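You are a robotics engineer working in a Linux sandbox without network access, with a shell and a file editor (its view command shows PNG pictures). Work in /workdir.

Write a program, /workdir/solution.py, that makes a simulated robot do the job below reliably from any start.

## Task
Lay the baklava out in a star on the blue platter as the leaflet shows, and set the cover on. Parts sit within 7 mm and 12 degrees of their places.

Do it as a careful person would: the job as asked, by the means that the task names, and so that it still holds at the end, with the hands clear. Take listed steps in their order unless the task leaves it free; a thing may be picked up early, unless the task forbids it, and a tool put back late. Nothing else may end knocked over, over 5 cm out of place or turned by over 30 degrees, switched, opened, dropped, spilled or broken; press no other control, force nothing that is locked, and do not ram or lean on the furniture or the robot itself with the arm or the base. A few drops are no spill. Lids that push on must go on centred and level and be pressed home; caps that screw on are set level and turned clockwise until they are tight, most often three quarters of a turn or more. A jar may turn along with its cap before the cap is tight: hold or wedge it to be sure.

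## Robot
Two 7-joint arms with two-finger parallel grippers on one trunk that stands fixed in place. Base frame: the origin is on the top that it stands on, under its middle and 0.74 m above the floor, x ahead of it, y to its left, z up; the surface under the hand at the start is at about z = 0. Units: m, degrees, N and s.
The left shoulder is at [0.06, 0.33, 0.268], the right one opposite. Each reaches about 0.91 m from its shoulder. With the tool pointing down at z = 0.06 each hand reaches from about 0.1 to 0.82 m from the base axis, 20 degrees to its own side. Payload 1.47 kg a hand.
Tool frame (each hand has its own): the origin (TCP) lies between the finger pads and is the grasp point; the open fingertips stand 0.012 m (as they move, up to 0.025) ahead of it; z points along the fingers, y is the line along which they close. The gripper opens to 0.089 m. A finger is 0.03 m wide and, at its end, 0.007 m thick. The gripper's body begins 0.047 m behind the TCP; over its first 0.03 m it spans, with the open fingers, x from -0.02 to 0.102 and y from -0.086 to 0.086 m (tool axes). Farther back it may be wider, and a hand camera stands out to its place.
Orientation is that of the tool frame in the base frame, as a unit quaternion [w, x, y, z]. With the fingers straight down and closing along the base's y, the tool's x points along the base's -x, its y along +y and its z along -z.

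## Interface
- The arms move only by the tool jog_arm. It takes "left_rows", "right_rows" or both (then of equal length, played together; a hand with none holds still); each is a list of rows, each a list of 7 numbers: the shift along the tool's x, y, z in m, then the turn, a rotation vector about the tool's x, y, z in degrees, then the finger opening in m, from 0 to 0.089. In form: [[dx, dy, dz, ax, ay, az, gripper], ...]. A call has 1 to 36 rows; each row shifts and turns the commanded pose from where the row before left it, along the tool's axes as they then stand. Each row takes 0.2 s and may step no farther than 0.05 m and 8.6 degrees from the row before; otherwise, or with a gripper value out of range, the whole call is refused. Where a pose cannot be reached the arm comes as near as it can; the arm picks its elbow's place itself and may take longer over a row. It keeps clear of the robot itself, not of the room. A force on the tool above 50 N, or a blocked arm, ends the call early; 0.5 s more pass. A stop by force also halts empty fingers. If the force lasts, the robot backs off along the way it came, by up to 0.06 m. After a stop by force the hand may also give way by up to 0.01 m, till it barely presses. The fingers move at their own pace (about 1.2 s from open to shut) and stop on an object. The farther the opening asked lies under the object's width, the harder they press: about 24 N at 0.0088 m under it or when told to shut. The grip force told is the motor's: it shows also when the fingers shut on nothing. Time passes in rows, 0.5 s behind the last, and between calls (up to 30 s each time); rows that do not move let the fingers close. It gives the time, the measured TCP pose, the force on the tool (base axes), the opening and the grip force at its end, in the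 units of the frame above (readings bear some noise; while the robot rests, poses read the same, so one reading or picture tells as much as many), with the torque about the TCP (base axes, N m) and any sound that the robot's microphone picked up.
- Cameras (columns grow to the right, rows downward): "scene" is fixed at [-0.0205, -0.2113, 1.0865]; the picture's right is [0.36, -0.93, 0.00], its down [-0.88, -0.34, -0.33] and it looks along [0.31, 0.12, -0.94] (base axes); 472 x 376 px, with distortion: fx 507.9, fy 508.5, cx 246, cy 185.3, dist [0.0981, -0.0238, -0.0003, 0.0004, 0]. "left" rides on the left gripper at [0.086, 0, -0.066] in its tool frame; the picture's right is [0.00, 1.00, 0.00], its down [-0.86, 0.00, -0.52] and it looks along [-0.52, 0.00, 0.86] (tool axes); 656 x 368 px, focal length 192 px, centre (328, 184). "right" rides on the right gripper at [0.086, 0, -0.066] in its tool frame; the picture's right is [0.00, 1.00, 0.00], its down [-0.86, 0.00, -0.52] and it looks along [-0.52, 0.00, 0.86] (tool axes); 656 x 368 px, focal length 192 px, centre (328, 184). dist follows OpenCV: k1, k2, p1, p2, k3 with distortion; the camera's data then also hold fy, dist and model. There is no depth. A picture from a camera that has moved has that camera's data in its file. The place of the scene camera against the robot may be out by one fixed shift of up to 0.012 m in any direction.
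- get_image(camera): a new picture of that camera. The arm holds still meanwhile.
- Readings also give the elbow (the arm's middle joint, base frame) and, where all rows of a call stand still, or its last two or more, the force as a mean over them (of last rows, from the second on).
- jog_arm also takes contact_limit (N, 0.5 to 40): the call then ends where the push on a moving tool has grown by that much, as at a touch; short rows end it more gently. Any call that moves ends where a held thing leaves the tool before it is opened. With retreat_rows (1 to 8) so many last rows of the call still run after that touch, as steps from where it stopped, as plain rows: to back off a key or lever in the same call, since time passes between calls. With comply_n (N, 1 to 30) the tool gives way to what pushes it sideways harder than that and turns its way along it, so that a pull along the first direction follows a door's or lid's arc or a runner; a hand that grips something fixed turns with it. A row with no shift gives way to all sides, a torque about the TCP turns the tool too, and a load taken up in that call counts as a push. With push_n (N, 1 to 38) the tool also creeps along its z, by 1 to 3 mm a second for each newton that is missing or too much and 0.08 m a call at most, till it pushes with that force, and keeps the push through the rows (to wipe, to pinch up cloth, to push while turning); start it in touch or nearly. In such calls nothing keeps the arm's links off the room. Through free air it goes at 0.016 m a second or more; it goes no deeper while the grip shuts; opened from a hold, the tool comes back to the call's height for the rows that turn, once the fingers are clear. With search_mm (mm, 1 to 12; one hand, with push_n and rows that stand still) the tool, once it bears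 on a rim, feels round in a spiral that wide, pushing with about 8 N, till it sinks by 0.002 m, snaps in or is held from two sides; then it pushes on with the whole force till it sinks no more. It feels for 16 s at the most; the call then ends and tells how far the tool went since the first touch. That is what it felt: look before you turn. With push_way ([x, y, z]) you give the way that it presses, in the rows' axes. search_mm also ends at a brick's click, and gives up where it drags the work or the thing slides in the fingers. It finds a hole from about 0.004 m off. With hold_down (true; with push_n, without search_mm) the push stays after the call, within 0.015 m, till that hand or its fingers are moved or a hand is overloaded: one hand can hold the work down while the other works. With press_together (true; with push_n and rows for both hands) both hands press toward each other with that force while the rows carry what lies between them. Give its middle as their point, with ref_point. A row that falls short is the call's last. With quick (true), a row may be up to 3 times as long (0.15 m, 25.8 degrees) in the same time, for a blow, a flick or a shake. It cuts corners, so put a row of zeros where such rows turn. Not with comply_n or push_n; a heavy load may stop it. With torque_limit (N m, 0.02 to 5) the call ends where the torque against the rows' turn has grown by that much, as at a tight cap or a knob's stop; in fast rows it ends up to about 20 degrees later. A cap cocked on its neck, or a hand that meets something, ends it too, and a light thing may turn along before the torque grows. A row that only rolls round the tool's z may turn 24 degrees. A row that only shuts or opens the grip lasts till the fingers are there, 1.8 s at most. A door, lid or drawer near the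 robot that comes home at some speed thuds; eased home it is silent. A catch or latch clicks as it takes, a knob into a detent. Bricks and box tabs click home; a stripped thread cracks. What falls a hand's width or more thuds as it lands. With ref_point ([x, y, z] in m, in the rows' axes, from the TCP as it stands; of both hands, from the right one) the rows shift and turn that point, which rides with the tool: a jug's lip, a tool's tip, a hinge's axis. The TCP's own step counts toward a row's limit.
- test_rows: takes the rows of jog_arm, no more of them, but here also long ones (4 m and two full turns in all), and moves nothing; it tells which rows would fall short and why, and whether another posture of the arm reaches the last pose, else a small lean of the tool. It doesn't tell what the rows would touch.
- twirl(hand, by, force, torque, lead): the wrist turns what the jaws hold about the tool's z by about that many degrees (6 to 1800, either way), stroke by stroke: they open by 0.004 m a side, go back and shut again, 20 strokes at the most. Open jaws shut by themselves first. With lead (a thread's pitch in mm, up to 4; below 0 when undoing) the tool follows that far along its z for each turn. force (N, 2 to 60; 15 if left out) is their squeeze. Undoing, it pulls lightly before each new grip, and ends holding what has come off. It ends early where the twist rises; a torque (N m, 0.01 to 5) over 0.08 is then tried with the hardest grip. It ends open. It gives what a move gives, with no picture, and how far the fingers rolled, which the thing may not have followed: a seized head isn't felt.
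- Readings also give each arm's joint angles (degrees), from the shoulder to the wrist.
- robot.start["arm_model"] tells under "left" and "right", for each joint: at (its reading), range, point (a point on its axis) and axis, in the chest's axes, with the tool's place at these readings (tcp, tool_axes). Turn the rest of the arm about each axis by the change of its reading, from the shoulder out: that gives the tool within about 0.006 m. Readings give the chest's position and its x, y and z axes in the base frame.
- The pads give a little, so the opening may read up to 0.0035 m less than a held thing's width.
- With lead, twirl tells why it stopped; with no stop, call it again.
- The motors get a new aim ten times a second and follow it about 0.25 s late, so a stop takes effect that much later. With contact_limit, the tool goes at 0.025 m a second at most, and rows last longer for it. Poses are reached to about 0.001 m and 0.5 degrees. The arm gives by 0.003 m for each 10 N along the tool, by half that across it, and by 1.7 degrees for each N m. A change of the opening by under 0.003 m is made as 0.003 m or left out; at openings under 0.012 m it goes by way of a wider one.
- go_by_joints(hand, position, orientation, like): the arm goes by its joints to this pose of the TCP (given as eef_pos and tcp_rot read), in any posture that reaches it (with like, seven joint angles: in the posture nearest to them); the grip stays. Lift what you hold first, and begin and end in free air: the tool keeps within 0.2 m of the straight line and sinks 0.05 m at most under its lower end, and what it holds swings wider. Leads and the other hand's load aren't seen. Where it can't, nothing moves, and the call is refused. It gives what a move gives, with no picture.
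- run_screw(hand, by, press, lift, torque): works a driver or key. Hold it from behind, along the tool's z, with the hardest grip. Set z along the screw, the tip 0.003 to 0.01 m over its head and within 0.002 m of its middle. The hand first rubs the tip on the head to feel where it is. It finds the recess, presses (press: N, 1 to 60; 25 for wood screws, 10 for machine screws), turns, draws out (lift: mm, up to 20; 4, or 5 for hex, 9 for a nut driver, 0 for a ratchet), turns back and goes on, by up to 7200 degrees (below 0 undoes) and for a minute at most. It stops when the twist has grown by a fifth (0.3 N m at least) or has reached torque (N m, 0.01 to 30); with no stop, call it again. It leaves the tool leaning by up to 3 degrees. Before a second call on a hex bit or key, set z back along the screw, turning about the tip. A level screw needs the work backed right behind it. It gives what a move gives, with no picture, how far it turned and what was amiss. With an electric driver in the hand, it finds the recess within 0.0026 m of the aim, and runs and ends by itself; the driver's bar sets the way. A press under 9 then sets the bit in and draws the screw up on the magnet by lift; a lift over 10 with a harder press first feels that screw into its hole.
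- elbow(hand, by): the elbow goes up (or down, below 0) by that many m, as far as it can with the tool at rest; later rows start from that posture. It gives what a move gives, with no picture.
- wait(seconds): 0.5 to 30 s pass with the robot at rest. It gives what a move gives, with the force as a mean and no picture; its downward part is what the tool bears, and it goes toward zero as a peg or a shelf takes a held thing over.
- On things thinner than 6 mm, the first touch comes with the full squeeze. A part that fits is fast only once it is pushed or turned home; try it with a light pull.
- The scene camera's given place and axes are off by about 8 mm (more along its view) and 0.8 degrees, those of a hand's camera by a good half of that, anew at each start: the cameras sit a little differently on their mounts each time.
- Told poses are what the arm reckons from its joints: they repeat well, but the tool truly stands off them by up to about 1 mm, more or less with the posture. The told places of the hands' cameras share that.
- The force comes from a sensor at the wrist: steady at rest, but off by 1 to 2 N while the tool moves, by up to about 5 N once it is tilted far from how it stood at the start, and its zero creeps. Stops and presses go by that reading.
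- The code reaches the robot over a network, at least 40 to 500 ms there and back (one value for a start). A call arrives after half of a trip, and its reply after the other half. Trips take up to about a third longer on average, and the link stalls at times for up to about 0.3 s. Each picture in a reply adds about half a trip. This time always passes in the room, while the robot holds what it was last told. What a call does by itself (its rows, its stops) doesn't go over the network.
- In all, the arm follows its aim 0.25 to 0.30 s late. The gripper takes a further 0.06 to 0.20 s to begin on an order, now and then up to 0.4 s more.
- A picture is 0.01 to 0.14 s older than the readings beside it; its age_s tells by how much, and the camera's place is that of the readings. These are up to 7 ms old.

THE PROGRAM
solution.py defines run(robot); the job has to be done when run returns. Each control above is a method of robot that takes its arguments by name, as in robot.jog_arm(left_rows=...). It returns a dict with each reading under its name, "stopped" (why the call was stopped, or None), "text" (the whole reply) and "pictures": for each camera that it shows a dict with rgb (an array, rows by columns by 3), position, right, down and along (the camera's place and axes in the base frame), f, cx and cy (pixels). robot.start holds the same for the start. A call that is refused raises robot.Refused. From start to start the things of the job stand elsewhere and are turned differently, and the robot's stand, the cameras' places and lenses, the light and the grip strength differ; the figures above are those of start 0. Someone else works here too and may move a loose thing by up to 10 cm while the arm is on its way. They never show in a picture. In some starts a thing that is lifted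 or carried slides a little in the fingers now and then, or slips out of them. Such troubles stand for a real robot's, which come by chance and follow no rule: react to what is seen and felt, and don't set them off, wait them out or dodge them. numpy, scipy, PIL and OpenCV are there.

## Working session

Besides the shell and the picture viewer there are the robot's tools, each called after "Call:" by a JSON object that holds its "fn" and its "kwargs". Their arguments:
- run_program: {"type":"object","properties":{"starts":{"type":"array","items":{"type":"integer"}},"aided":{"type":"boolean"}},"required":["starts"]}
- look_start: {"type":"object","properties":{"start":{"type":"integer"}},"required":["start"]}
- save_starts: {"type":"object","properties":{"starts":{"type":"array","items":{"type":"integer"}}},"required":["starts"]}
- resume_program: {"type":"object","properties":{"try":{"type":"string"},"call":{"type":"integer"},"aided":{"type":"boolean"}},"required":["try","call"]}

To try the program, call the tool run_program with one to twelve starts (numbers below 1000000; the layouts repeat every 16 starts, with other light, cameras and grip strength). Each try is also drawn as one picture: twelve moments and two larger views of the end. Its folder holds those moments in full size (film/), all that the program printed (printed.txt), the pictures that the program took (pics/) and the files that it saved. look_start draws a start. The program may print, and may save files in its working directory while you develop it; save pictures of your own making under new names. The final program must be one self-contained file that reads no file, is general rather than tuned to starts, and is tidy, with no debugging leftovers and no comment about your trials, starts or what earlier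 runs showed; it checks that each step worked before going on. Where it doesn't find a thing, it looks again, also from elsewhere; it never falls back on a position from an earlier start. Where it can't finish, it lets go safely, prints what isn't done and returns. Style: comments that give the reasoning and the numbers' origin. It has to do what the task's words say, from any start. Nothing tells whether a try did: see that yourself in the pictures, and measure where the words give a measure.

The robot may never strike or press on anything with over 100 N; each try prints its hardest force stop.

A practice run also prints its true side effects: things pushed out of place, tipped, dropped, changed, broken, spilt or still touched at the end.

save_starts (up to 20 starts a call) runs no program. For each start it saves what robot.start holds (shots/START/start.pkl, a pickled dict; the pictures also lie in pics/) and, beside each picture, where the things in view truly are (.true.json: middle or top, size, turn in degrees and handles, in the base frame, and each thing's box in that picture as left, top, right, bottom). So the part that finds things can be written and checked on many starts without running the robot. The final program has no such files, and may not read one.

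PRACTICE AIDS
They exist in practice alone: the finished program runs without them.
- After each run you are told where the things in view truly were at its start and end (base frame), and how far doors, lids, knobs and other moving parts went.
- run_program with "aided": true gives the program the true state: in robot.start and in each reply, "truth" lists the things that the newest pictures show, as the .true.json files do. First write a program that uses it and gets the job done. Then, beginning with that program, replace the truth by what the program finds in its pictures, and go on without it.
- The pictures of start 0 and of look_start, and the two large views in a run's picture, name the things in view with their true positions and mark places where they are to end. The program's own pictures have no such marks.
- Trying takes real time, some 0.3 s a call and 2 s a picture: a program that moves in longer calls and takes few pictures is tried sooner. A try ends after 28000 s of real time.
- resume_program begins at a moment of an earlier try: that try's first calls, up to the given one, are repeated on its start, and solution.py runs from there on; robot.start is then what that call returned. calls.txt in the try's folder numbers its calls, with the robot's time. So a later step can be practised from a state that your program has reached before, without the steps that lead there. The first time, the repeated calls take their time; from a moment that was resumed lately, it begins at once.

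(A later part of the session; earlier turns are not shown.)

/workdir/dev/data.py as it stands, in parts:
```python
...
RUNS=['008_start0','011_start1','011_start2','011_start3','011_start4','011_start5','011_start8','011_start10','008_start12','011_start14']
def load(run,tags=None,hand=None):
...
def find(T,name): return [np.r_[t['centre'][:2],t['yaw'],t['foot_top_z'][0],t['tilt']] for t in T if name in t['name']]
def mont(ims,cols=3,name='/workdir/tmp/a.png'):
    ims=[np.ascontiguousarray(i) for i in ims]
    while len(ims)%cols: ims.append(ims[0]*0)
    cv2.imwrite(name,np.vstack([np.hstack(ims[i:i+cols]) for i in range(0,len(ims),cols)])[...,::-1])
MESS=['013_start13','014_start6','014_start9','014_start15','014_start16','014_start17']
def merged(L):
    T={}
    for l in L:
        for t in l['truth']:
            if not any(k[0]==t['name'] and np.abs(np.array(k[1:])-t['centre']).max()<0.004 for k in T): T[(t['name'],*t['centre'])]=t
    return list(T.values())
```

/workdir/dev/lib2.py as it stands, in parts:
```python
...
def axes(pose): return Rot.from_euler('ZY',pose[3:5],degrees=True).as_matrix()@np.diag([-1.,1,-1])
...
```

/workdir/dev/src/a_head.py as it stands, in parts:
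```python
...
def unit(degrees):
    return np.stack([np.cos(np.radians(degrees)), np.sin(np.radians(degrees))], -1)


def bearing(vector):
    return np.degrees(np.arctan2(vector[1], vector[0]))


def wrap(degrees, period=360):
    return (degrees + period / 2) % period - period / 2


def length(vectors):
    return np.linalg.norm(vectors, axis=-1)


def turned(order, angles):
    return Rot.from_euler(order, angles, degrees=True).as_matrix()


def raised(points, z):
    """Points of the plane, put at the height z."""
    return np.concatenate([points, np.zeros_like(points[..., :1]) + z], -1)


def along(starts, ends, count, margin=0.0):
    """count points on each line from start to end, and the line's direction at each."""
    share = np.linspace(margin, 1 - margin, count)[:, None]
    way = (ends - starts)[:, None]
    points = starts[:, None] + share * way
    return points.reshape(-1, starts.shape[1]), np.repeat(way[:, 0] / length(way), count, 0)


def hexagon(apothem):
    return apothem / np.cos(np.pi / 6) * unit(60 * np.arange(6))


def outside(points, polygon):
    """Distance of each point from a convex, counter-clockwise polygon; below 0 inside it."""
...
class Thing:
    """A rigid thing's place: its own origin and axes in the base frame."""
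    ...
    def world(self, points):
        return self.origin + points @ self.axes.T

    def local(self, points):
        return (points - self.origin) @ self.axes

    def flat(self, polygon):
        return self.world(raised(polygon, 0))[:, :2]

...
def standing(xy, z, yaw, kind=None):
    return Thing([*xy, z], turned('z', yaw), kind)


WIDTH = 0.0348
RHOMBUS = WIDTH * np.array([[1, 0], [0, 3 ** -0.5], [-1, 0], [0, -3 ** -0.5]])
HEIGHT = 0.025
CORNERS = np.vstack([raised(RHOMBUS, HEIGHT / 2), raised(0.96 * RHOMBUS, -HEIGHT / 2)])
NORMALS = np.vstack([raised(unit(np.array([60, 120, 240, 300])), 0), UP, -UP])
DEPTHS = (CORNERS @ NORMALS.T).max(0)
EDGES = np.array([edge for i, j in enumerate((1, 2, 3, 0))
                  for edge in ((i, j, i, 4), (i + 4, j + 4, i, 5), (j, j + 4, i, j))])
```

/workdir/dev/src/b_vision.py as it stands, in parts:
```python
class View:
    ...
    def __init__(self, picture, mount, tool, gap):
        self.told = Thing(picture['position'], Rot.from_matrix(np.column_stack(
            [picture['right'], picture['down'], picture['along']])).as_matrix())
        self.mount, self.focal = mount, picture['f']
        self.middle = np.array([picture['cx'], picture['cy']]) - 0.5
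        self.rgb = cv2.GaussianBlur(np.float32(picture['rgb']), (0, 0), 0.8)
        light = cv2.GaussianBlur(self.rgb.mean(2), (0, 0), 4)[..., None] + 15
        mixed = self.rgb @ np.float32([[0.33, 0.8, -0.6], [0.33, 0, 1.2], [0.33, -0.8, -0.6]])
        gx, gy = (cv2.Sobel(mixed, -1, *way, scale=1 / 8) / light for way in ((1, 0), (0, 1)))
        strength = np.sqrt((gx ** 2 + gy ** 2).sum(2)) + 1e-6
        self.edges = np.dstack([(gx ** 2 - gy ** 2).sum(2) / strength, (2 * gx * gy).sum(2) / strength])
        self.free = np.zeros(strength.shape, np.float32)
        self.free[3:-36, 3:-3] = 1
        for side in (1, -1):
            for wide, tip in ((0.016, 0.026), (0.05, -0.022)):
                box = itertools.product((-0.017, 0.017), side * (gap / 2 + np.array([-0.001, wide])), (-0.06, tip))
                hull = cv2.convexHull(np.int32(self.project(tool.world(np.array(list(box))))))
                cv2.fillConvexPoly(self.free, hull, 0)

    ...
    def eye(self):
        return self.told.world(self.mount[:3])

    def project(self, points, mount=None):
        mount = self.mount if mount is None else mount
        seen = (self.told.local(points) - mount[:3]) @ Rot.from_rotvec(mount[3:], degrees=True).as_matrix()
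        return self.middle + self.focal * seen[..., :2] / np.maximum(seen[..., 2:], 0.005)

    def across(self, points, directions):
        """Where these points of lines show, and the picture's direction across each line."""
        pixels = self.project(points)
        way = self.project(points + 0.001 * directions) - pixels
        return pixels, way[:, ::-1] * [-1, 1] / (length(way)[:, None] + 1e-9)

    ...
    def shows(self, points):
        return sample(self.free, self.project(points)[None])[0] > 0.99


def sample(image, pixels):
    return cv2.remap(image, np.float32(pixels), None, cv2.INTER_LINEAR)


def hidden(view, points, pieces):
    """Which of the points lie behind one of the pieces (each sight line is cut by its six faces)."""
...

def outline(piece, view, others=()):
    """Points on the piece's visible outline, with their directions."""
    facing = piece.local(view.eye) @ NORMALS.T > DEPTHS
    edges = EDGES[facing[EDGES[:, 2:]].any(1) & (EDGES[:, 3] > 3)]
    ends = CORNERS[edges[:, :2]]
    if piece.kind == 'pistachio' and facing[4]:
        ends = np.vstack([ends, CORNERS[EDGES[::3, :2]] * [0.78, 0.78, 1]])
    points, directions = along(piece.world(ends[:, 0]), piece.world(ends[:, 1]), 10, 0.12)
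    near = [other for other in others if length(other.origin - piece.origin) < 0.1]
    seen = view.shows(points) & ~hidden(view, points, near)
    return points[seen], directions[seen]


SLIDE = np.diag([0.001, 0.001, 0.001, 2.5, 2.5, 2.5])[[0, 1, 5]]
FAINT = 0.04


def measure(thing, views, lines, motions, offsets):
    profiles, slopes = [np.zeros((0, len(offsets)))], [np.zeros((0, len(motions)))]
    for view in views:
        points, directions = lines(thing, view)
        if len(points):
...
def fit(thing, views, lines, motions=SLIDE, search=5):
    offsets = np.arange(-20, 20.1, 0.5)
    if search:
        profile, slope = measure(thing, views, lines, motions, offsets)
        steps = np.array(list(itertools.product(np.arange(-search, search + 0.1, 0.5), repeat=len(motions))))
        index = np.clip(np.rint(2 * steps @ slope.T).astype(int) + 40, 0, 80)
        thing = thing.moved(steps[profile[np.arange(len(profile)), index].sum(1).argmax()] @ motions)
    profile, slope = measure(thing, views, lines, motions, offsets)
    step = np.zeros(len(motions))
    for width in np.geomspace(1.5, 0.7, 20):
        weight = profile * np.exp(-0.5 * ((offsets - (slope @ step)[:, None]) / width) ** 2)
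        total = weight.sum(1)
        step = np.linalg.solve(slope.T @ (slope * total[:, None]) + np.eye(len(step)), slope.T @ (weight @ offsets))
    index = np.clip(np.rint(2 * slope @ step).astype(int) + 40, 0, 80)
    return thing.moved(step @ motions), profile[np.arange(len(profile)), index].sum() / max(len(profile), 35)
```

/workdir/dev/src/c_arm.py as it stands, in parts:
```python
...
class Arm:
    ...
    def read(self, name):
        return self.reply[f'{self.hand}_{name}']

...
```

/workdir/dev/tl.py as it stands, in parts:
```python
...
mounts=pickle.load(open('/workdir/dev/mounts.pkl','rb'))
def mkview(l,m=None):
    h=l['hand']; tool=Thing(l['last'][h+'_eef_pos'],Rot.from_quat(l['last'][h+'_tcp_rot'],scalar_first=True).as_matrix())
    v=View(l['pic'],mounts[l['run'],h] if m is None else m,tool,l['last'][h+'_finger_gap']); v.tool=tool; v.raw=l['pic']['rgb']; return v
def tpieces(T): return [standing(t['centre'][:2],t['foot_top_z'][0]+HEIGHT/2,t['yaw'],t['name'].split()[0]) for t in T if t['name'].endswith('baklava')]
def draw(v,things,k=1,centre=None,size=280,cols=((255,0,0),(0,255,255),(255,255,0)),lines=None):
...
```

View /workdir/tmp/a.png

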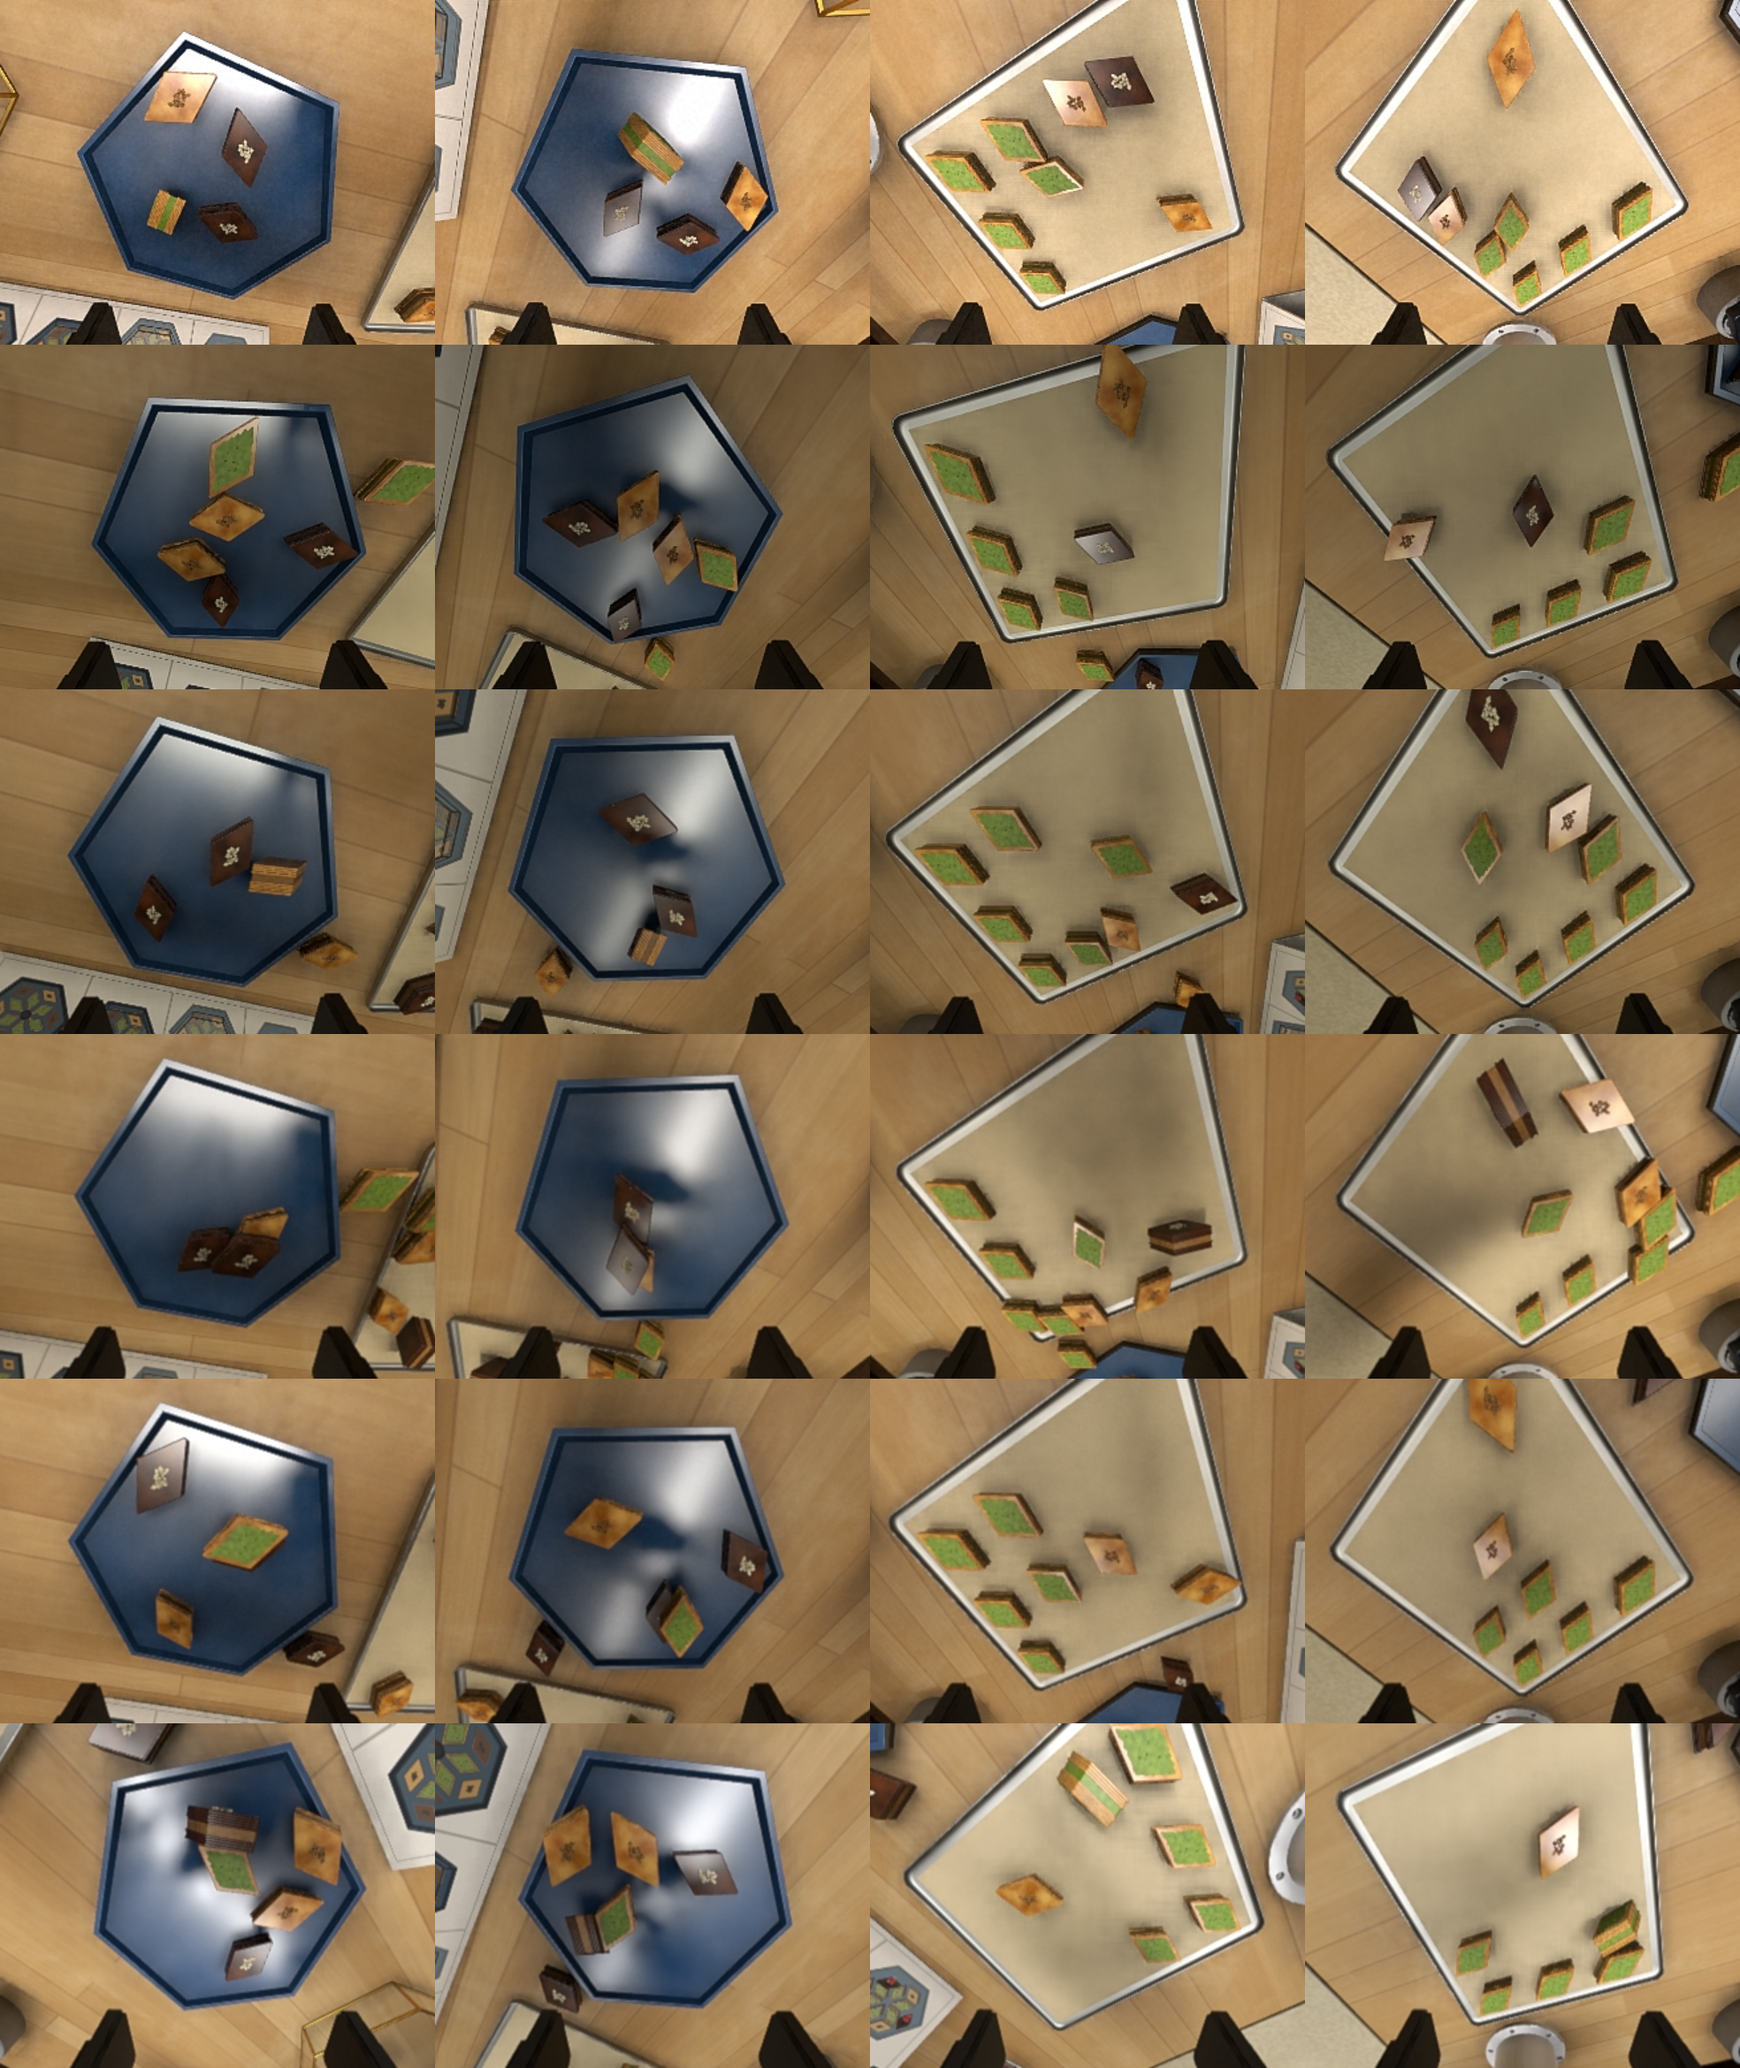

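```bash
cd /workdir/dev && python - <<'E'
s=open('src/b_vision.py').read()
a=s.index("        light = cv2.Gauss"); b=s.index("        self.free[3")
s=s[:a]+'''        self.edges = edge_field(self.rgb)
        self.free = np.zeros(self.rgb.shape[:2], np.float32)
'''+s[b:]
s=s.replace('''def sample(image''','''def edge_field(rgb):
    light = cv2.GaussianBlur(rgb.mean(2), (0, 0), 4)[..., None] + 15
    mixed = rgb @ np.float32([[0.33, 0.8, -0.6], [0.33, 0, 1.2], [0.33, -0.8, -0.6]])
    gx, gy = (cv2.Sobel(mixed, -1, *way, scale=1 / 8) / light for way in ((1, 0), (0, 1)))
    strength = np.sqrt((gx ** 2 + gy ** 2).sum(2, keepdims=True)) + 1e-6
    return np.dstack([(gx ** 2 - gy ** 2).sum(2), (2 * gx * gy).sum(2)]) / strength


def sample(image''')
s+='''

def scan(views, z, polygon, yaws, cell, count):
    eyes = np.array([view.eye[:2] for view in views])
    xs, ys = (np.arange(low, high, cell) for low, high in zip(eyes.min(0) - 0.22, eyes.max(0) + 0.22))
    grid = raised(np.dstack(np.meshgrid(xs, ys)), z)
    field, seen = 0, 0
    for view in views:
        pixels = view.project(grid)
        valid = (sample(view.free, pixels) > 0.99) & (length(grid - view.eye) < 1.7 * (view.eye[2] - z))
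        edges = edge_field(cv2.GaussianBlur(sample(view.rgb, pixels), (0, 0), 0.6))
        field = field + edges * (valid / (length(edges) + 0.04))[..., None]
        seen = seen + valid
    field = np.float32(field / np.maximum(seen, 2)[..., None])
    half = int(length(polygon).max() / cell) + 2
    scores = []
    for yaw in yaws:
        corners = standing([0, 0], 0, yaw).flat(polygon)
        points, ways = along(corners, np.roll(corners, -1, 0), 60, 0.1)
        kernel = np.zeros((2 * half + 1, 2 * half + 1, 2), np.float32)
        column, row = (np.rint(points / cell).astype(int) + half).T
        np.add.at(kernel, (row, column), -unit(2 * bearing(ways.T)) / len(points))
        scores.append(sum(cv2.filter2D(field[..., i], -1, kernel[..., i], borderType=cv2.BORDER_CONSTANT)
                          for i in (0, 1)))
    scores = np.array(scores)
    peaks = np.argwhere((scores == maximum_filter(scores, 7, mode='wrap')) & (scores > 0.15))
    peaks = sorted(map(tuple, peaks), key=lambda peak: -scores[peak])[:count]
    out = [standing(grid[row, column, :2], z, yaws[k]) for k, row, column in peaks]
    for o, p in zip(out, peaks): o.sc = scores[p]
    return out


PLATTER, PLATTER_FLOOR, PLATTER_RIM = hexagon(0.1185), 0.007, 0.018
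TRAY, TRAY_FLOOR, TRAY_RIM = np.array([[1, 1], [-1, 1], [-1, -1], [1, -1]]) * [0.135, 0.15], 0.004, 0.012


def rim_marks(platter, view, pieces, reach):
    own, ways = along(raised(PLATTER, PLATTER_RIM), raised(np.roll(PLATTER, -1, 0), PLATTER_RIM), 20, 0.06)
    points = platter.world(own)
    pixels, normals = view.across(points, ways @ platter.axes.T)
    offsets = np.arange(-reach, reach + 0.1, 0.25)
    colour = sample(view.rgb, pixels[:, None] + offsets[:, None] * normals[:, None])
    rise = 4 * gaussian_filter1d(colour[..., 0] - colour[..., 2], 3, axis=1, order=1)
    best = offsets[rise.argmax(1)]
    seen = view.shows(points) & ~hidden(view, points, pieces)
    good = seen & (rise.max(1) > 0.1 * colour[..., 0].max(1)) & (abs(best) < reach - 1)
    return own[good], (pixels + best[:, None] * normals)[good], normals[good], seen.sum()


def fit_platter(platter, views, pieces=(), calibrate=False):
    mount = views[0].mount
    for reach in (14, 5):
        marks = [rim_marks(platter, view, pieces, reach) for view in views]

        def misses(x):
            moved, trial = platter.moved(x[:3] @ SLIDE), x[3:] * MOUNT_PLAY if calibrate else None
            return np.concatenate([((view.project(moved.world(own), trial) - pixels) * normals).sum(1)
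                                   for view, (own, pixels, normals, _) in zip(views, marks)])

        x = least_squares(lambda x: np.r_[misses(x), 0.05 * x[:3], 0.5 * x[3:]],
                          np.r_[0, 0, 0, mount / MOUNT_PLAY if calibrate else []], loss='soft_l1', f_scale=0.3).x
        share = (abs(misses(x)) < 1.5).sum() / max(sum(mark[3] for mark in marks), 50)
        platter = platter.moved(x[:3] @ SLIDE)
        if calibrate:
            mount[:] = x[3:] * MOUNT_PLAY
    return platter, share


MOUNT_PLAY = np.array([0.005, 0.005, 0.005, 0.5, 0.5, 0.5])


def tray_lines(tray, view):
    corners = tray.world(raised(TRAY, TRAY_RIM))
    points, directions = along(corners, np.roll(corners, -1, 0), 16, 0.08)
    seen = view.shows(points)
    return points[seen], directions[seen]
'''
open('src/b_vision.py','w').write(s)
E
cat > t6.py <<'E'
from tl import *
import time
for r in MESS+RUNS:
  for h in ('left','right'):
    t0=time.time(); L=load(r,['calib'],h); m=np.zeros(6); V=[mkview(l,m) for l in L]; t=find(L[0]['truth'],'sided')[0]
    C=scan(V,PLATTER_RIM,PLATTER,np.arange(-120,-60,4),0.004,3)
    out=[]
    for c in C[::-1]:
        m[:]=0; p,s=fit_platter(standing(c.xy,0,c.yaw),V,calibrate=True); out.append((round(float(c.sc),2),round(float(s),2)))
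    print(r,h,out[::-1],((p.xy-t[:2])*1e3).round(1),round(wrap(p.yaw-t[2],60),1),(m*[1e3,1e3,1e3,1,1,1]).round(1),round(time.time()-t0,2))
    mounts[r,h]=m.copy()
  if r in MESS:
    for tag in ('tray0','messTrue'):
        L=load(r,[tag]); V=[mkview(l) for l in L]; t=find(merged(L),'tray')[0]
        for c in scan(V,TRAY_RIM,TRAY,np.arange(0,180,4),0.004,3):
            p,s=fit(standing(c.xy,0,c.yaw),V,tray_lines,SLIDE*[1.5,1.5,1,1,1,0.25]); print('   tray',round(c.sc,2),round(s,2),((p.xy-t[:2])*1e3).round(1),round(wrap(p.yaw-t[2],180),1),end=';')
        print()
pickle.dump(mounts,open('mounts.pkl','wb'))
E
python t6.py
```

```text
013_start13 left [(0.75, 0.89), (0.21, 0.02), (0.21, 0.09)] [0.4 0.7] -0.3 [ 1.5 -3.5 -9.3  0.3  0.  -0. ] 0.22
013_start13 right [(0.75, 0.92), (0.25, 0.11), (0.23, 0.26)] [ 0.8 -0.2] -0.3 [ 1.1  2.2  5.9 -0.3  0.6  0.2] 0.2
   tray 0.78 0.49 [0.5 1. ] -0.4;   tray 0.5 0.52 [  4.9 -15. ] 89.6;   tray 0.5 0.52 [-1.1 17. ] 89.6;
   tray 0.78 0.64 [1.7 0.8] -0.1;   tray 0.53 0.44 [  5.  -15.1] 89.7;   tray 0.5 0.44 [-1.1 16.5] 89.9;
014_start6 left [(0.88, 0.91), (0.23, 0.09), (0.23, 0.08)] [-0.1 -0.3] 0.5 [-1.5  1.3  2.6  0.3 -0.2 -0.1] 0.19
014_start6 right [(0.85, 0.91), (0.31, 0.24), (0.25, 0.22)] [0.1 0.6] 0.4 [-0.3  0.7 -0.8  0.  -0.1  0.1] 0.18
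   tray 0.75 0.62 [1.5 0.4] 0.7;   tray 0.51 0.48 [  0.3 -16.3] -89.2;   tray 0.49 0.48 [ 3.7 15.7] -89.4;
   tray 0.73 0.58 [-0.9 -0.7] 0.7;   tray 0.5 0.38 [ 2.9 15.8] -89.3;   tray 0.5 0.38 [ -9.2 -15.1] -89.4;
014_start9 left [(0.82, 0.9), (0.2, 0.02), (0.2, 0.02)] [0.1 0. ] 0.4 [ 0.4 -2.5 -0.5  0.4  0.7  0.2] 0.18
014_start9 right [(0.77, 0.89), (0.3, 0.14), (0.22, 0.03)] [-0.7  0.3] -0.3 [ 4.4 -2.  -3.2  0.1  0.4  0.1] 0.2
   tray 0.76 0.51 [ 0.9 -1.6] 1.0;   tray 0.51 0.54 [  5.2 -16.6] -89.0;   tray 0.49 0.53 [-2.8 15.7] -89.0;
   tray 0.77 0.59 [1.1 0.1] 1.0;   tray 0.49 0.43 [  5.9 -16.1] -89.0;   tray 0.46 0.5 [-1.8 15.2] -88.9;
014_start15 left [(0.84, 0.89), (0.24, 0.06), (0.24, 0.19)] [ 0.5 -0.1] 0.2 [-1.8  1.9 -5.5  0.2  0.2  0.1] 0.19
014_start15 right [(0.77, 0.94), (0.22, 0.08), (0.2, 0.11)] [1.  0.9] 0.2 [ 1.7  3.1  3.5 -0.2  0.4  0.1] 0.2
   tray 0.76 0.61 [-0.1  0.9] -0.3;   tray 0.53 0.51 [  4.3 -20. ] 89.6;   tray 0.5 0.5 [-1.3 16.3] 89.8;
   tray 0.67 0.6 [-0.2 -0. ] -0.2;   tray 0.45 0.37 [ 11.4 -14.2] 89.7;   tray 0.36 0.36 [-8.7 57.4] -0.6;
014_start16 left [(0.82, 0.89), (0.24, 0.05), (0.23, 0.21)] [-0.1  0.2] 0.1 [ 3.1 -2.4 -2.   0.4  0.2  0. ] 0.2
014_start16 right [(0.85, 0.89), (0.37, 0.23), (0.26, 0.08)] [ 0.8 -0.7] 0.3 [-1.7  1.3 -2.3  0.1  0.   0.1] 0.19
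   tray 0.76 0.63 [1.2 1.5] 0.0;   tray 0.54 0.46 [  5.3 -19.6] -90.0;   tray 0.49 0.53 [-0.5 16.9] -89.9;
   tray 0.75 0.67 [1.6 1. ] 0.3;   tray 0.49 0.44 [  4.6 -14.9] -89.9;   tray 0.45 0.41 [-0.5 16.6] -89.7;
014_start17 left [(0.69, 0.91), (0.19, 0.0), (0.19, 0.04)] [-1.1 -0.9] -0.3 [-6.5  3.3 -3.5 -0.3 -0.1 -0. ] 0.22
014_start17 right [(0.78, 0.84), (0.29, 0.16), (0.25, 0.02)] [-1.3 -0.6] 0.2 [ 0.4  0.5 -5.6  0.3  0.1  0. ] 0.22
   tray 0.73 0.57 [-0.1 -0.2] -0.7;   tray 0.5 0.49 [ -9.3 -17. ] 89.2;   tray 0.49 0.49 [ 9.8 15. ] 89.2;
   tray 0.76 0.66 [ 1.  -0.4] -0.6;   tray 0.55 0.44 [ -0.7 -17.1] 89.4;   tray 0.48 0.49 [ 0.7 14.9] 89.5;
008_start0 left [(0.8, 0.96), (0.26, 0.05), (0.26, 0.23)] [-0.1 -0.5] 0.5 [-2.6 -1.3 -4.9 -0.1  0.5 -0.2] 0.19
008_start0 right [(0.71, 0.92), (0.25, 0.06), (0.24, 0.22)] [ 0.7 -0.9] 0.3 [  1.7  -4.  -12.   -0.5   0.2  -0.1] 0.21
011_start1 left [(0.81, 0.97), (0.2, 0.04), (0.19, 0.12)] [-0.1 -0.5] 0.3 [-1.4 -1.3  6.3  0.   0.3 -0.2] 0.19
011_start1 right [(0.83, 0.91), (0.24, 0.0), (0.21, 0.05)] [-0.2 -1.7] 0.2 [-1.1  0.2 -1.2 -0.3  0.   0.1] 0.19
011_start2 left [(0.78, 0.98), (0.26, 0.13), (0.23, 0.04)] [-0.6 -0.4] 0.2 [7.8 2.1 1.4 0.2 0.3 0. ] 0.2
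011_start2 right [(0.83, 0.95), (0.31, 0.08), (0.24, 0.24)] [0.2 0.6] -0.0 [-1.6 -1.  -0.6 -0.4 -0.3 -0.1] 0.2
011_start3 left [(0.8, 0.97), (0.23, 0.01), (0.21, 0.03)] [-0.  -0.1] -0.4 [ 2.5  2.5 -1.8 -0.1  0.1  0.3] 0.21
011_start3 right [(0.84, 0.94), (0.27, 0.14), (0.24, 0.21)] [ 0.  -0.5] 0.0 [ 0.9  1.9 -0.4  0.1 -0.2 -0.4] 0.19
011_start4 left [(0.75, 0.97), (0.25, 0.13), (0.2, 0.01)] [0. 0.] -0.4 [ 2.1  5.8 -2.1 -0.2  0.1 -0.7] 0.22
011_start4 right [(0.84, 0.94), (0.33, 0.26), (0.26, 0.2)] [ 0.8 -1.1] -0.5 [-0.1 -1.7  0.5 -0.1  0.1 -0.2] 0.2
011_start5 left [(0.75, 0.97), (0.23, 0.0), (0.19, 0.02)] [-0.  -0.1] 0.6 [-4.1 -2.6 -6.  -0.8 -0.1 -0.1] 0.17
011_start5 right [(0.82, 0.92), (0.24, 0.07), (0.24, 0.0)] [ 0.3 -0.8] 0.8 [-1.1 -3.5 -3.5 -0.   0.2 -0.3] 0.2
011_start8 left [(0.82, 0.95), (0.25, 0.06), (0.19, 0.04)] [0.6 0.7] 0.4 [-2.7 -0.1  2.7 -0.1  0.4 -0.6] 0.2
011_start8 right [(0.84, 0.94), (0.25, 0.28), (0.25, 0.1)] [ 0.4 -0.3] -0.3 [-1.2  0.7  1.1  0.1  0.2  0.3] 0.2
011_start10 left [(0.82, 0.97), (0.23, 0.06), (0.2, 0.1)] [1.4 1.5] -0.3 [ 1.8  2.8  0.5  0.2 -0.6  0.1] 0.19
011_start10 right [(0.84, 0.94), (0.26, 0.03), (0.2, 0.18)] [-0.5 -0.6] -0.2 [ 0.8  0.2 -2.7 -0.1  0.1 -0.2] 0.19
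008_start12 left [(0.81, 0.97), (0.27, 0.26), (0.23, 0.22)] [0.6 0.1] 0.2 [-5.6 -0.5  3.2  0.5  0.1 -0. ] 0.2
008_start12 right [(0.82, 0.95), (0.31, 0.25), (0.22, 0.06)] [ 0.8 -1.4] -0.1 [ 0.2 -1.6  7.   0.1  0.1  0.2] 0.21
011_start14 left [(0.79, 0.96), (0.27, 0.19), (0.23, 0.28)] [-0.7  0.6] 0.8 [-5.4 -1.5 -4.   0.3  0.6 -0.4] 0.27
011_start14 right [(0.75, 0.93), (0.26, 0.02), (0.23, 0.22)] [0.2 0.9] 0.6 [ -1.9  -2.1 -10.3  -0.2   0.4   0.3] 0.23
```

```bash
cd /workdir/dev && cat > t7.py <<'E'
from tl import *
def ring(k,z=HEIGHT/2): return along(raised(k*RHOMBUS,z),raised(np.roll(k*RHOMBUS,-1,0),z),5,0.1)[0]
F={}
def add(l,P,tag):
    v=mkview(l)
    for p in P:
        O=[q for q in P if q is not p]
        if length(p.xy-v.eye[:2])>1.3*(v.eye[2]-0.03): continue
        pts=p.world(np.vstack([ring(k) for k in (0.08,0.18,0.55,0.89)]))
        if not v.shows(pts).all(): continue
        c=np.log(sample(v.rgb,v.project(pts)[None])[0]+5).reshape(4,-1,3)
        ce=c[:2].reshape(-1,3).mean(0); mi=np.median(c[2],0); bo=np.median(c[3],0)
        F.setdefault((p.kind,tag),[]).append([(mi[1]-mi[0])-(bo[1]-bo[0]),mi[1]-mi[0],ce[1]-mi[1],ce[0]-mi[0],c[2].std(0).mean(),mi[0]-mi[2],mi[0]])
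for r in MESS:
    for l in load(r,['tray0','messFalse','hover','low']):
        P=tpieces([t for t in l['truth'] if t['tilt']==0]); add(l,[p for p in P],'a') if all(p.origin[2]<0.03 for p in P) else 0
for r in RUNS:
    for l in load(r,['survey','final','placed']): add(l,tpieces([t for t in l['truth'] if t['tilt']==0]),'b')
for k,a in sorted(F.items()):
    print(k,len(a)); print(np.percentile(a,[0,2,10,50,90,98,100],axis=0).T.round(2))
E
python t7.py
```

```text
('chocolate', 'a') 163
[[-0.21 -0.17 -0.13 -0.06  0.04  0.07  0.12]
 [-0.63 -0.59 -0.56 -0.46 -0.18 -0.1  -0.06]
 [-0.07  0.1   0.42  1.01  1.2   1.28  1.29]
 [-0.04  0.11  0.32  0.64  0.79  0.83  0.85]
 [ 0.09  0.1   0.12  0.18  0.32  0.42  0.5 ]
 [ 0.14  0.16  0.27  0.85  1.1   1.17  1.21]
 [ 3.18  3.61  3.81  4.18  4.61  4.94  5.05]]
('chocolate', 'b') 109
[[-0.25 -0.21 -0.15 -0.07  0.01  0.03  0.09]
 [-0.72 -0.63 -0.6  -0.52 -0.23 -0.07 -0.03]
 [-0.18  0.15  0.66  1.11  1.22  1.3   1.33]
 [-0.15  0.17  0.51  0.68  0.77  0.83  0.85]
 [ 0.12  0.13  0.14  0.2   0.32  0.39  0.44]
 [ 0.08  0.12  0.4   0.99  1.19  1.32  1.38]
 [ 3.4   3.5   3.69  4.09  4.4   4.91  5.33]]
('pistachio', 'a') 375
[[ 0.07  0.19  0.25  0.34  0.46  0.5   0.55]
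 [ 0.07  0.09  0.1   0.13  0.16  0.17  0.19]
 [-0.07 -0.03 -0.02 -0.    0.02  0.03  0.04]
 [-0.07 -0.04 -0.03 -0.01  0.01  0.03  0.05]
 [ 0.02  0.02  0.02  0.04  0.07  0.15  0.2 ]
 [ 0.43  0.47  0.53  0.63  0.74  0.83  1.  ]
 [ 3.82  4.06  4.45  4.79  5.07  5.19  5.29]]
('pistachio', 'b') 504
[[ 0.22  0.26  0.3   0.4   0.47  0.5   0.53]
 [ 0.01  0.05  0.07  0.14  0.17  0.18  0.18]
 [-0.09 -0.04 -0.02 -0.    0.03  0.04  0.05]
 [-0.09 -0.05 -0.03 -0.    0.02  0.04  0.06]
 [ 0.02  0.02  0.03  0.05  0.1   0.16  0.25]
 [ 0.45  0.47  0.52  0.65  0.86  1.01  1.33]
 [ 3.67  3.86  4.07  4.54  4.77  4.86  4.91]]
('walnut', 'a') 200
[[-0.12 -0.05 -0.03  0.01  0.06  0.09  0.12]
 [-0.44 -0.41 -0.39 -0.34 -0.21 -0.1  -0.  ]
 [-0.65 -0.59 -0.53 -0.41 -0.3  -0.25 -0.2 ]
 [-0.58 -0.52 -0.47 -0.38 -0.28 -0.26 -0.21]
 [ 0.04  0.06  0.13  0.17  0.23  0.32  0.37]
 [ 0.08  0.22  0.48  1.    1.2   1.24  1.34]
 [ 4.19  4.45  4.72  5.11  5.41  5.55  5.56]]
('walnut', 'b') 163
[[-0.08 -0.05 -0.03  0.01  0.05  0.08  0.12]
 [-0.53 -0.47 -0.43 -0.37 -0.31 -0.25 -0.2 ]
 [-0.66 -0.55 -0.48 -0.39 -0.3  -0.25 -0.21]
 [-0.58 -0.49 -0.45 -0.36 -0.29 -0.25 -0.18]
 [ 0.09  0.12  0.14  0.17  0.25  0.3   0.33]
 [ 0.38  0.57  0.78  1.08  1.27  1.41  1.55]
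 [ 4.18  4.28  4.48  4.94  5.22  5.28  5.41]]
```

```bash
cd /workdir/dev && python - <<'E'
s=open('src/b_vision.py').read()
a=s.index("def outline("); b=s.index("SLIDE =")
s=s[:a]+'''def outline(piece, view, others=()):
    """Points on the piece's visible edges, with their directions."""
    facing = piece.local(view.eye) @ NORMALS.T > DEPTHS
    lying = piece.tilt > 55
    ends = CORNERS[EDGES[facing[EDGES[:, 2:]].any(1) & (lying | (EDGES[:, 3] > 3)), :2]]
    rim = CORNERS[EDGES[::3, :2]]
    if lying:
        ends = np.vstack([ends, *(rim[facing[:4]] * [0.96, 0.96, level] for level in FILLING)])
    elif piece.kind == 'pistachio':
        ends = np.vstack([ends, rim * [0.78, 0.78, 1]])
    points, directions = along(piece.world(ends[:, 0]), piece.world(ends[:, 1]), 10, 0.12)
    seen = view.shows(points) & ~hidden(view, points, neighbours(piece, others))
    return points[seen], directions[seen]


def neighbours(piece, pieces):
    return [other for other in pieces if 0.015 < length(other.origin - piece.origin) < 0.1]


FILLING = (-0.35, 0.2)
'''+s[b:]
a=s.index("SLIDE ="); b=s.index("FAINT =")
s=s[:a]+"ANY_WAY = np.diag([0.001, 0.001, 0.001, 2.5, 2.5, 2.5])\nSLIDE, ROCK = ANY_WAY[[0, 1, 5]], ANY_WAY[[2, 3, 4]]\n"+s[b:]
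s=s.replace("np.arange(-search, search + 0.1, 0.5)","np.arange(-search, search + 0.1, 1)")
s+='''

def garnish(piece, views, others=(), face=1):
    rings = [along(share * RHOMBUS, share * np.roll(RHOMBUS, -1, 0), 5, 0.1)[0] for share in (0.13, 0.55, 0.89)]
    points = piece.world(raised(np.vstack(rings), face * HEIGHT / 2))
    signs = []
    for view in views:
        sight = piece.local(view.eye)
        seen = view.shows(points) & ~hidden(view, points, neighbours(piece, others))
        if face * sight[2] > 0.45 * length(sight) and seen.mean() > 0.85:
            middle, field, border = np.log(sample(view.rgb, view.project(points).reshape(3, -1, 2)) + 5)
            greener = (np.median(field, 0) - np.median(border, 0)) @ [-1, 1, 0]
            lighter = middle[:, 1].mean() - np.median(field[:, 1])
            signs.append([greener / 0.35, -lighter / 0.4, lighter / 0.9])
    sign = np.median(signs, 0) if signs else np.zeros(3)
    return KINDS[sign.argmax()], sign.max()


KINDS = ('pistachio', 'walnut', 'chocolate')


def overlap(piece, other):
    points = other.local(piece.world(np.vstack([share * CORNERS for share in (0, 0.35, 0.7)])))
    return (points @ NORMALS.T < DEPTHS).all(1).any()


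def fit_piece(piece, views, others=(), motions=SLIDE, search=4):
    return fit(piece, views, lambda thing, view: outline(thing, view, others), motions, search)


def settle(guess, views, floor, others):
    views = [view for view in views if length(view.eye - guess.origin) < 1.7 * (view.eye - guess.origin)[2]]
    if guess.tilt > 55:
        guess.origin[2] = floor(guess.xy) + WIDTH / 2
        return fit_piece(guess, views, others, search=6)
    flat = standing(guess.xy, floor(guess.xy) + HEIGHT / 2, guess.yaw)
    piece = flat if guess.origin[2] < 0.022 else guess
    piece.kind = garnish(piece, views, others)[0]
    level, level_score = piece, score = fit_piece(piece, views, others)
    if score < 0.3:
        return piece, 0
    for motions, search in ((ROCK, 5), (SLIDE, 2), (ROCK, 5), (ANY_WAY, 0)):
        piece, score = fit_piece(piece, views, others, motions, search)
    if level.origin[2] < 0.022 and score < level_score + 0.06:
        piece, score = level, level_score
    piece.kind, sign = garnish(piece, views, others)
    piece.sign = sign
    return piece, score * (sign > 0.4)


def find_pieces(views, floor):
    guesses = [top.moved([0, 0, -HEIGHT / 2, 0, 0, 0]) for z, count in ((0.029, 24), (0.041, 12), (0.056, 4))
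               for top in scan(views, z, RHOMBUS, np.arange(0, 180, 6), 0.002, count)]
    side = np.array([[1, 1], [-1, 1], [-1, -1], [1, -1]]) * [0.019, HEIGHT / 2]
    for top in scan(views, 0.04, side, np.arange(0, 180, 6), 0.002, 30):
        for yaw in (top.yaw, top.yaw + 180):
            guesses.append(Thing([*top.xy + 0.01 * unit(yaw), 0.022], turned('ZXZ', [yaw, 90, -30])))
    found = []
    for enough in (0.62, 0.55):
        for guess in guesses:
            if len(found) < 12 and all(length(guess.origin - other.origin) > 0.02 for other in found):
                piece, score = settle(guess, views, floor, found)
                piece.score = score
                if not any(overlap(piece, other) for other in found):
                    if score > enough:
                        found.append(piece)
                    elif score>0.45: print('      rejected',piece.origin.round(3),round(piece.tilt),round(score,2))
    return found
'''
open('src/b_vision.py','w').write(s)
E
cat > t8.py <<'E'
from tl import *
import time
ims=[]
for r in MESS:
    for tag in (('tray0','calib'),('messFalse',),('messTrue',)):
        L=load(r,tag,'left'); V=[mkview(l) for l in L]; T=merged(L); t=find(T,'tray')[0]; p=find(T,'sided')[0]
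        tr=standing(t[:2],0,t[2]); pl=standing(p[:2],0,p[2])
        floor=lambda xy: 0.007 if outside(xy,pl.flat(PLATTER))<0 else 0.004 if outside(xy,tr.flat(TRAY))<0 else 0
        t0=time.time(); F=find_pieces(V,floor); dt=time.time()-t0
        TP=[t for t in T if t['name'].endswith('baklava')]; used=set(); E=[]
        for f in F:
            i=np.argmin([length(f.origin-t['centre']) for t in TP]); t=TP[i]; e=length(f.origin-t['centre'])*1e3; used.add(i) if e<8 else 0
            if e>2.5 or t['tilt'] or f.tilt>1 or f.kind!=t['name'].split()[0]: print('   ',f.kind,f.origin.round(3),round(wrap(f.yaw,180)),round(f.tilt),round(f.score,2),'true',t['name'][:4],t['centre'],t['yaw'],t['tilt'])
            else: E.append([e,abs(wrap(f.yaw-t['yaw'],180)),f.score,f.sign])
            if t['tilt']: ims+=[draw(v,[[f]],3,f.origin,230) for v in sorted(V,key=lambda v:length(v.eye-f.origin))[:3]]
        print(r,tag,len(F),'max err',np.max(E,0)[:2].round(1),'min score',np.min(E,0)[2:].round(2),round(dt,1),'MISSED',[(t['name'][:4],t['centre'],t['tilt']) for i,t in enumerate(TP) if i not in used])
mont(ims,9)
E
python t8.py
```

```text
      rejected [0.211 0.091 0.016] 0 0.59
      rejected [0.214 0.093 0.023] 11 0.46
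    pistachio [0.278 0.103 0.018] -50 2 0.7 true pist [0.278, 0.102, 0.017] -49.0 0
013_start13 ('tray0', 'calib') 12 max err [1.7 0.9] min score [0.59 0.81] 3.1 MISSED []
      rejected [0.211 0.09  0.016] 0 0.58
      rejected [0.212 0.091 0.019] 7 0.57
    None [ 0.343 -0.213  0.024] -13 90 0.8 true pist [0.343, -0.214, 0.024] -13.0 90
013_start13 ('messFalse',) 11 max err [1.8 1.1] min score [0.58 0.75] 3.5 MISSED [('choc', [0.34, -0.148, 0.02], 0)]
      rejected [0.211 0.09  0.016] 0 0.6
      rejected [0.213 0.091 0.02 ] 8 0.58
    None [ 0.344 -0.213  0.024] -13 90 0.73 true pist [0.343, -0.214, 0.024] -13.0 90
013_start13 ('messTrue',) 11 max err [1.6 1.3] min score [0.6 0.9] 3.5 MISSED [('choc', [0.34, -0.148, 0.02], 0)]
      rejected [0.184 0.104 0.016] 0 0.53
      rejected [0.387 0.084 0.016] 0 0.58
      rejected [0.184 0.104 0.016] 0 0.53
    pistachio [0.193 0.185 0.017] -66 3 0.81 true pist [0.192, 0.186, 0.017] -67.0 0
    walnut [0.319 0.091 0.015] -67 2 0.68 true waln [0.318, 0.092, 0.017] -67.0 0
014_start6 ('tray0', 'calib') 11 max err [1.7 0.9] min score [0.58 0.92] 3.5 MISSED [('pist', [0.183, 0.108, 0.017], 0)]
      rejected [0.386 0.085 0.016] 0 0.57
      rejected [0.183 0.104 0.016] 0 0.54
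      rejected [ 0.235 -0.021  0.012] 0 0.56
      rejected [0.19  0.111 0.027] 3 0.46
      rejected [0.386 0.085 0.015] 0 0.61
      rejected [0.183 0.104 0.016] 0 0.54
      rejected [0.19  0.111 0.027] 3 0.46
    chocolate [ 0.383 -0.148  0.018] 17 2 0.79 true choc [0.383, -0.148, 0.02] 17.0 0
    walnut [0.318 0.092 0.014] -67 2 0.67 true waln [0.318, 0.092, 0.017] -67.0 0
014_start6 ('messFalse',) 11 max err [2.3 0.8] min score [0.56 0.91] 3.5 MISSED [('pist', [0.183, 0.108, 0.017], 0)]
      rejected [ 0.305 -0.067  0.02 ] 0 0.54
      rejected [0.182 0.106 0.015] 4 0.6
      rejected [ 0.235 -0.021  0.012] 0 0.55
      rejected [0.19  0.111 0.026] 4 0.47
      rejected [ 0.305 -0.067  0.018] 2 0.58
      rejected [ 0.305 -0.067  0.02 ] 0 0.54
      rejected [ 0.235 -0.021  0.012] 0 0.55
    walnut [ 0.295 -0.163  0.018] -72 1 0.89 true waln [0.296, -0.162, 0.02] -72.0 0
    chocolate [ 0.383 -0.148  0.018] 17 1 0.79 true choc [0.383, -0.148, 0.02] 17.0 0
    chocolate [0.307 0.155 0.014] -37 3 0.77 true choc [0.306, 0.156, 0.017] -37.0 0
    walnut [0.356 0.275 0.02 ] -88 7 0.74 true waln [0.356, 0.274, 0.022] -89.0 8
    pistachio [0.182 0.106 0.015] -67 4 0.6 true pist [0.183, 0.108, 0.017] -67.0 0
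    chocolate [ 0.305 -0.067  0.018] -88 2 0.58 true choc [0.305, -0.066, 0.02] -85.0 0
014_start6 ('messTrue',) 11 max err [1.7 0.7] min score [0.64 0.94] 3.5 MISSED [('pist', [0.237, -0.02, 0.013], 0)]
      rejected [0.217 0.086 0.016] 0 0.6
    chocolate [0.418 0.134 0.016] -45 2 0.81 true choc [0.419, 0.133, 0.017] -47.0 0
    pistachio [0.182 0.238 0.016] -46 0 0.79 true pist [0.184, 0.24, 0.017] -47.0 0
    pistachio [0.217 0.086 0.016] -46 0 0.6 true pist [0.22, 0.086, 0.017] -47.0 0
014_start9 ('tray0', 'calib') 12 max err [2.2 1.2] min score [0.67 0.87] 2.9 MISSED []
      rejected [ 0.397 -0.012  0.012] 0 0.55
    None [ 0.324 -0.106  0.024] -81 90 0.72 true waln [0.325, -0.106, 0.024] -81.0 90
014_start9 ('messFalse',) 12 max err [2.2 2.1] min score [0.55 0.62] 3.0 MISSED []
      rejected [0.221 0.084 0.016] 0 0.62
      rejected [ 0.398 -0.011  0.013] 5 0.6
    None [ 0.324 -0.106  0.024] -81 90 0.64 true waln [0.325, -0.106, 0.024] -81.0 90
    walnut [ 0.398 -0.011  0.013] -76 5 0.6 true waln [0.398, -0.012, 0.013] -74.0 0
014_start9 ('messTrue',) 12 max err [2.4 1.2] min score [0.62 0.83] 3.1 MISSED []
014_start15 ('tray0', 'calib') 12 max err [1.3 1.1] min score [0.69 0.83] 2.6 MISSED []
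014_start15 ('messFalse',) 12 max err [1.5 0.9] min score [0.64 0.66] 2.6 MISSED []
    chocolate [ 0.299 -0.132  0.045] -59 1 0.65 true choc [0.298, -0.132, 0.046] -59.0 0
    None [0.394 0.121 0.021] -3 90 0.73 true choc [0.394, 0.122, 0.021] -3.0 90
014_start15 ('messTrue',) 11 max err [1.6 0.7] min score [0.64 0.84] 3.5 MISSED [('waln', [0.285, -0.119, 0.02], 0)]
014_start16 ('tray0', 'calib') 12 max err [1.2 0.7] min score [0.7  0.79] 2.5 MISSED []
014_start16 ('messFalse',) 12 max err [1.2 0.4] min score [0.7  0.89] 2.5 MISSED []
      rejected [ 0.251 -0.131  0.038] 15 0.47
    pistachio [ 0.257 -0.137  0.047] -63 1 0.78 true pist [0.257, -0.137, 0.046] -63.0 0
014_start16 ('messTrue',) 11 max err [1.2 1.3] min score [0.73 0.84] 3.0 MISSED [('choc', [0.268, -0.128, 0.02], 0)]
      rejected [0.181 0.166 0.016] 0 0.58
    pistachio [0.249 0.161 0.018] -62 2 0.65 true pist [0.249, 0.162, 0.017] -62.0 0
014_start17 ('tray0', 'calib') 12 max err [1.5 1.4] min score [0.58 0.81] 2.9 MISSED []
    pistachio [0.182 0.164 0.019] -62 2 0.64 true pist [0.181, 0.165, 0.017] -62.0 0
    None [ 0.386 -0.041  0.024] -50 90 0.71 true choc [0.386, -0.041, 0.024] -50.0 90
014_start17 ('messFalse',) 12 max err [1.8 1.4] min score [0.68 0.47] 2.6 MISSED []
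      rejected [0.18  0.165 0.016] 0 0.61
      rejected [0.185 0.168 0.026] 3 0.48
      rejected [0.228 0.157 0.021] 90 0.53
      rejected [0.228 0.157 0.021] 90 0.53
    walnut [ 0.436 -0.107  0.026] 88 13 0.71 true waln [0.438, -0.106, 0.026] -91.0 21
    None [ 0.386 -0.041  0.024] -50 90 0.7 true choc [0.386, -0.041, 0.024] -50.0 90
014_start17 ('messTrue',) 10 max err [1.8 1.3] min score [0.61 0.85] 3.5 MISSED [('pist', [0.229, 0.157, 0.021], 90), ('choc', [0.327, -0.153, 0.02], 0)]
```

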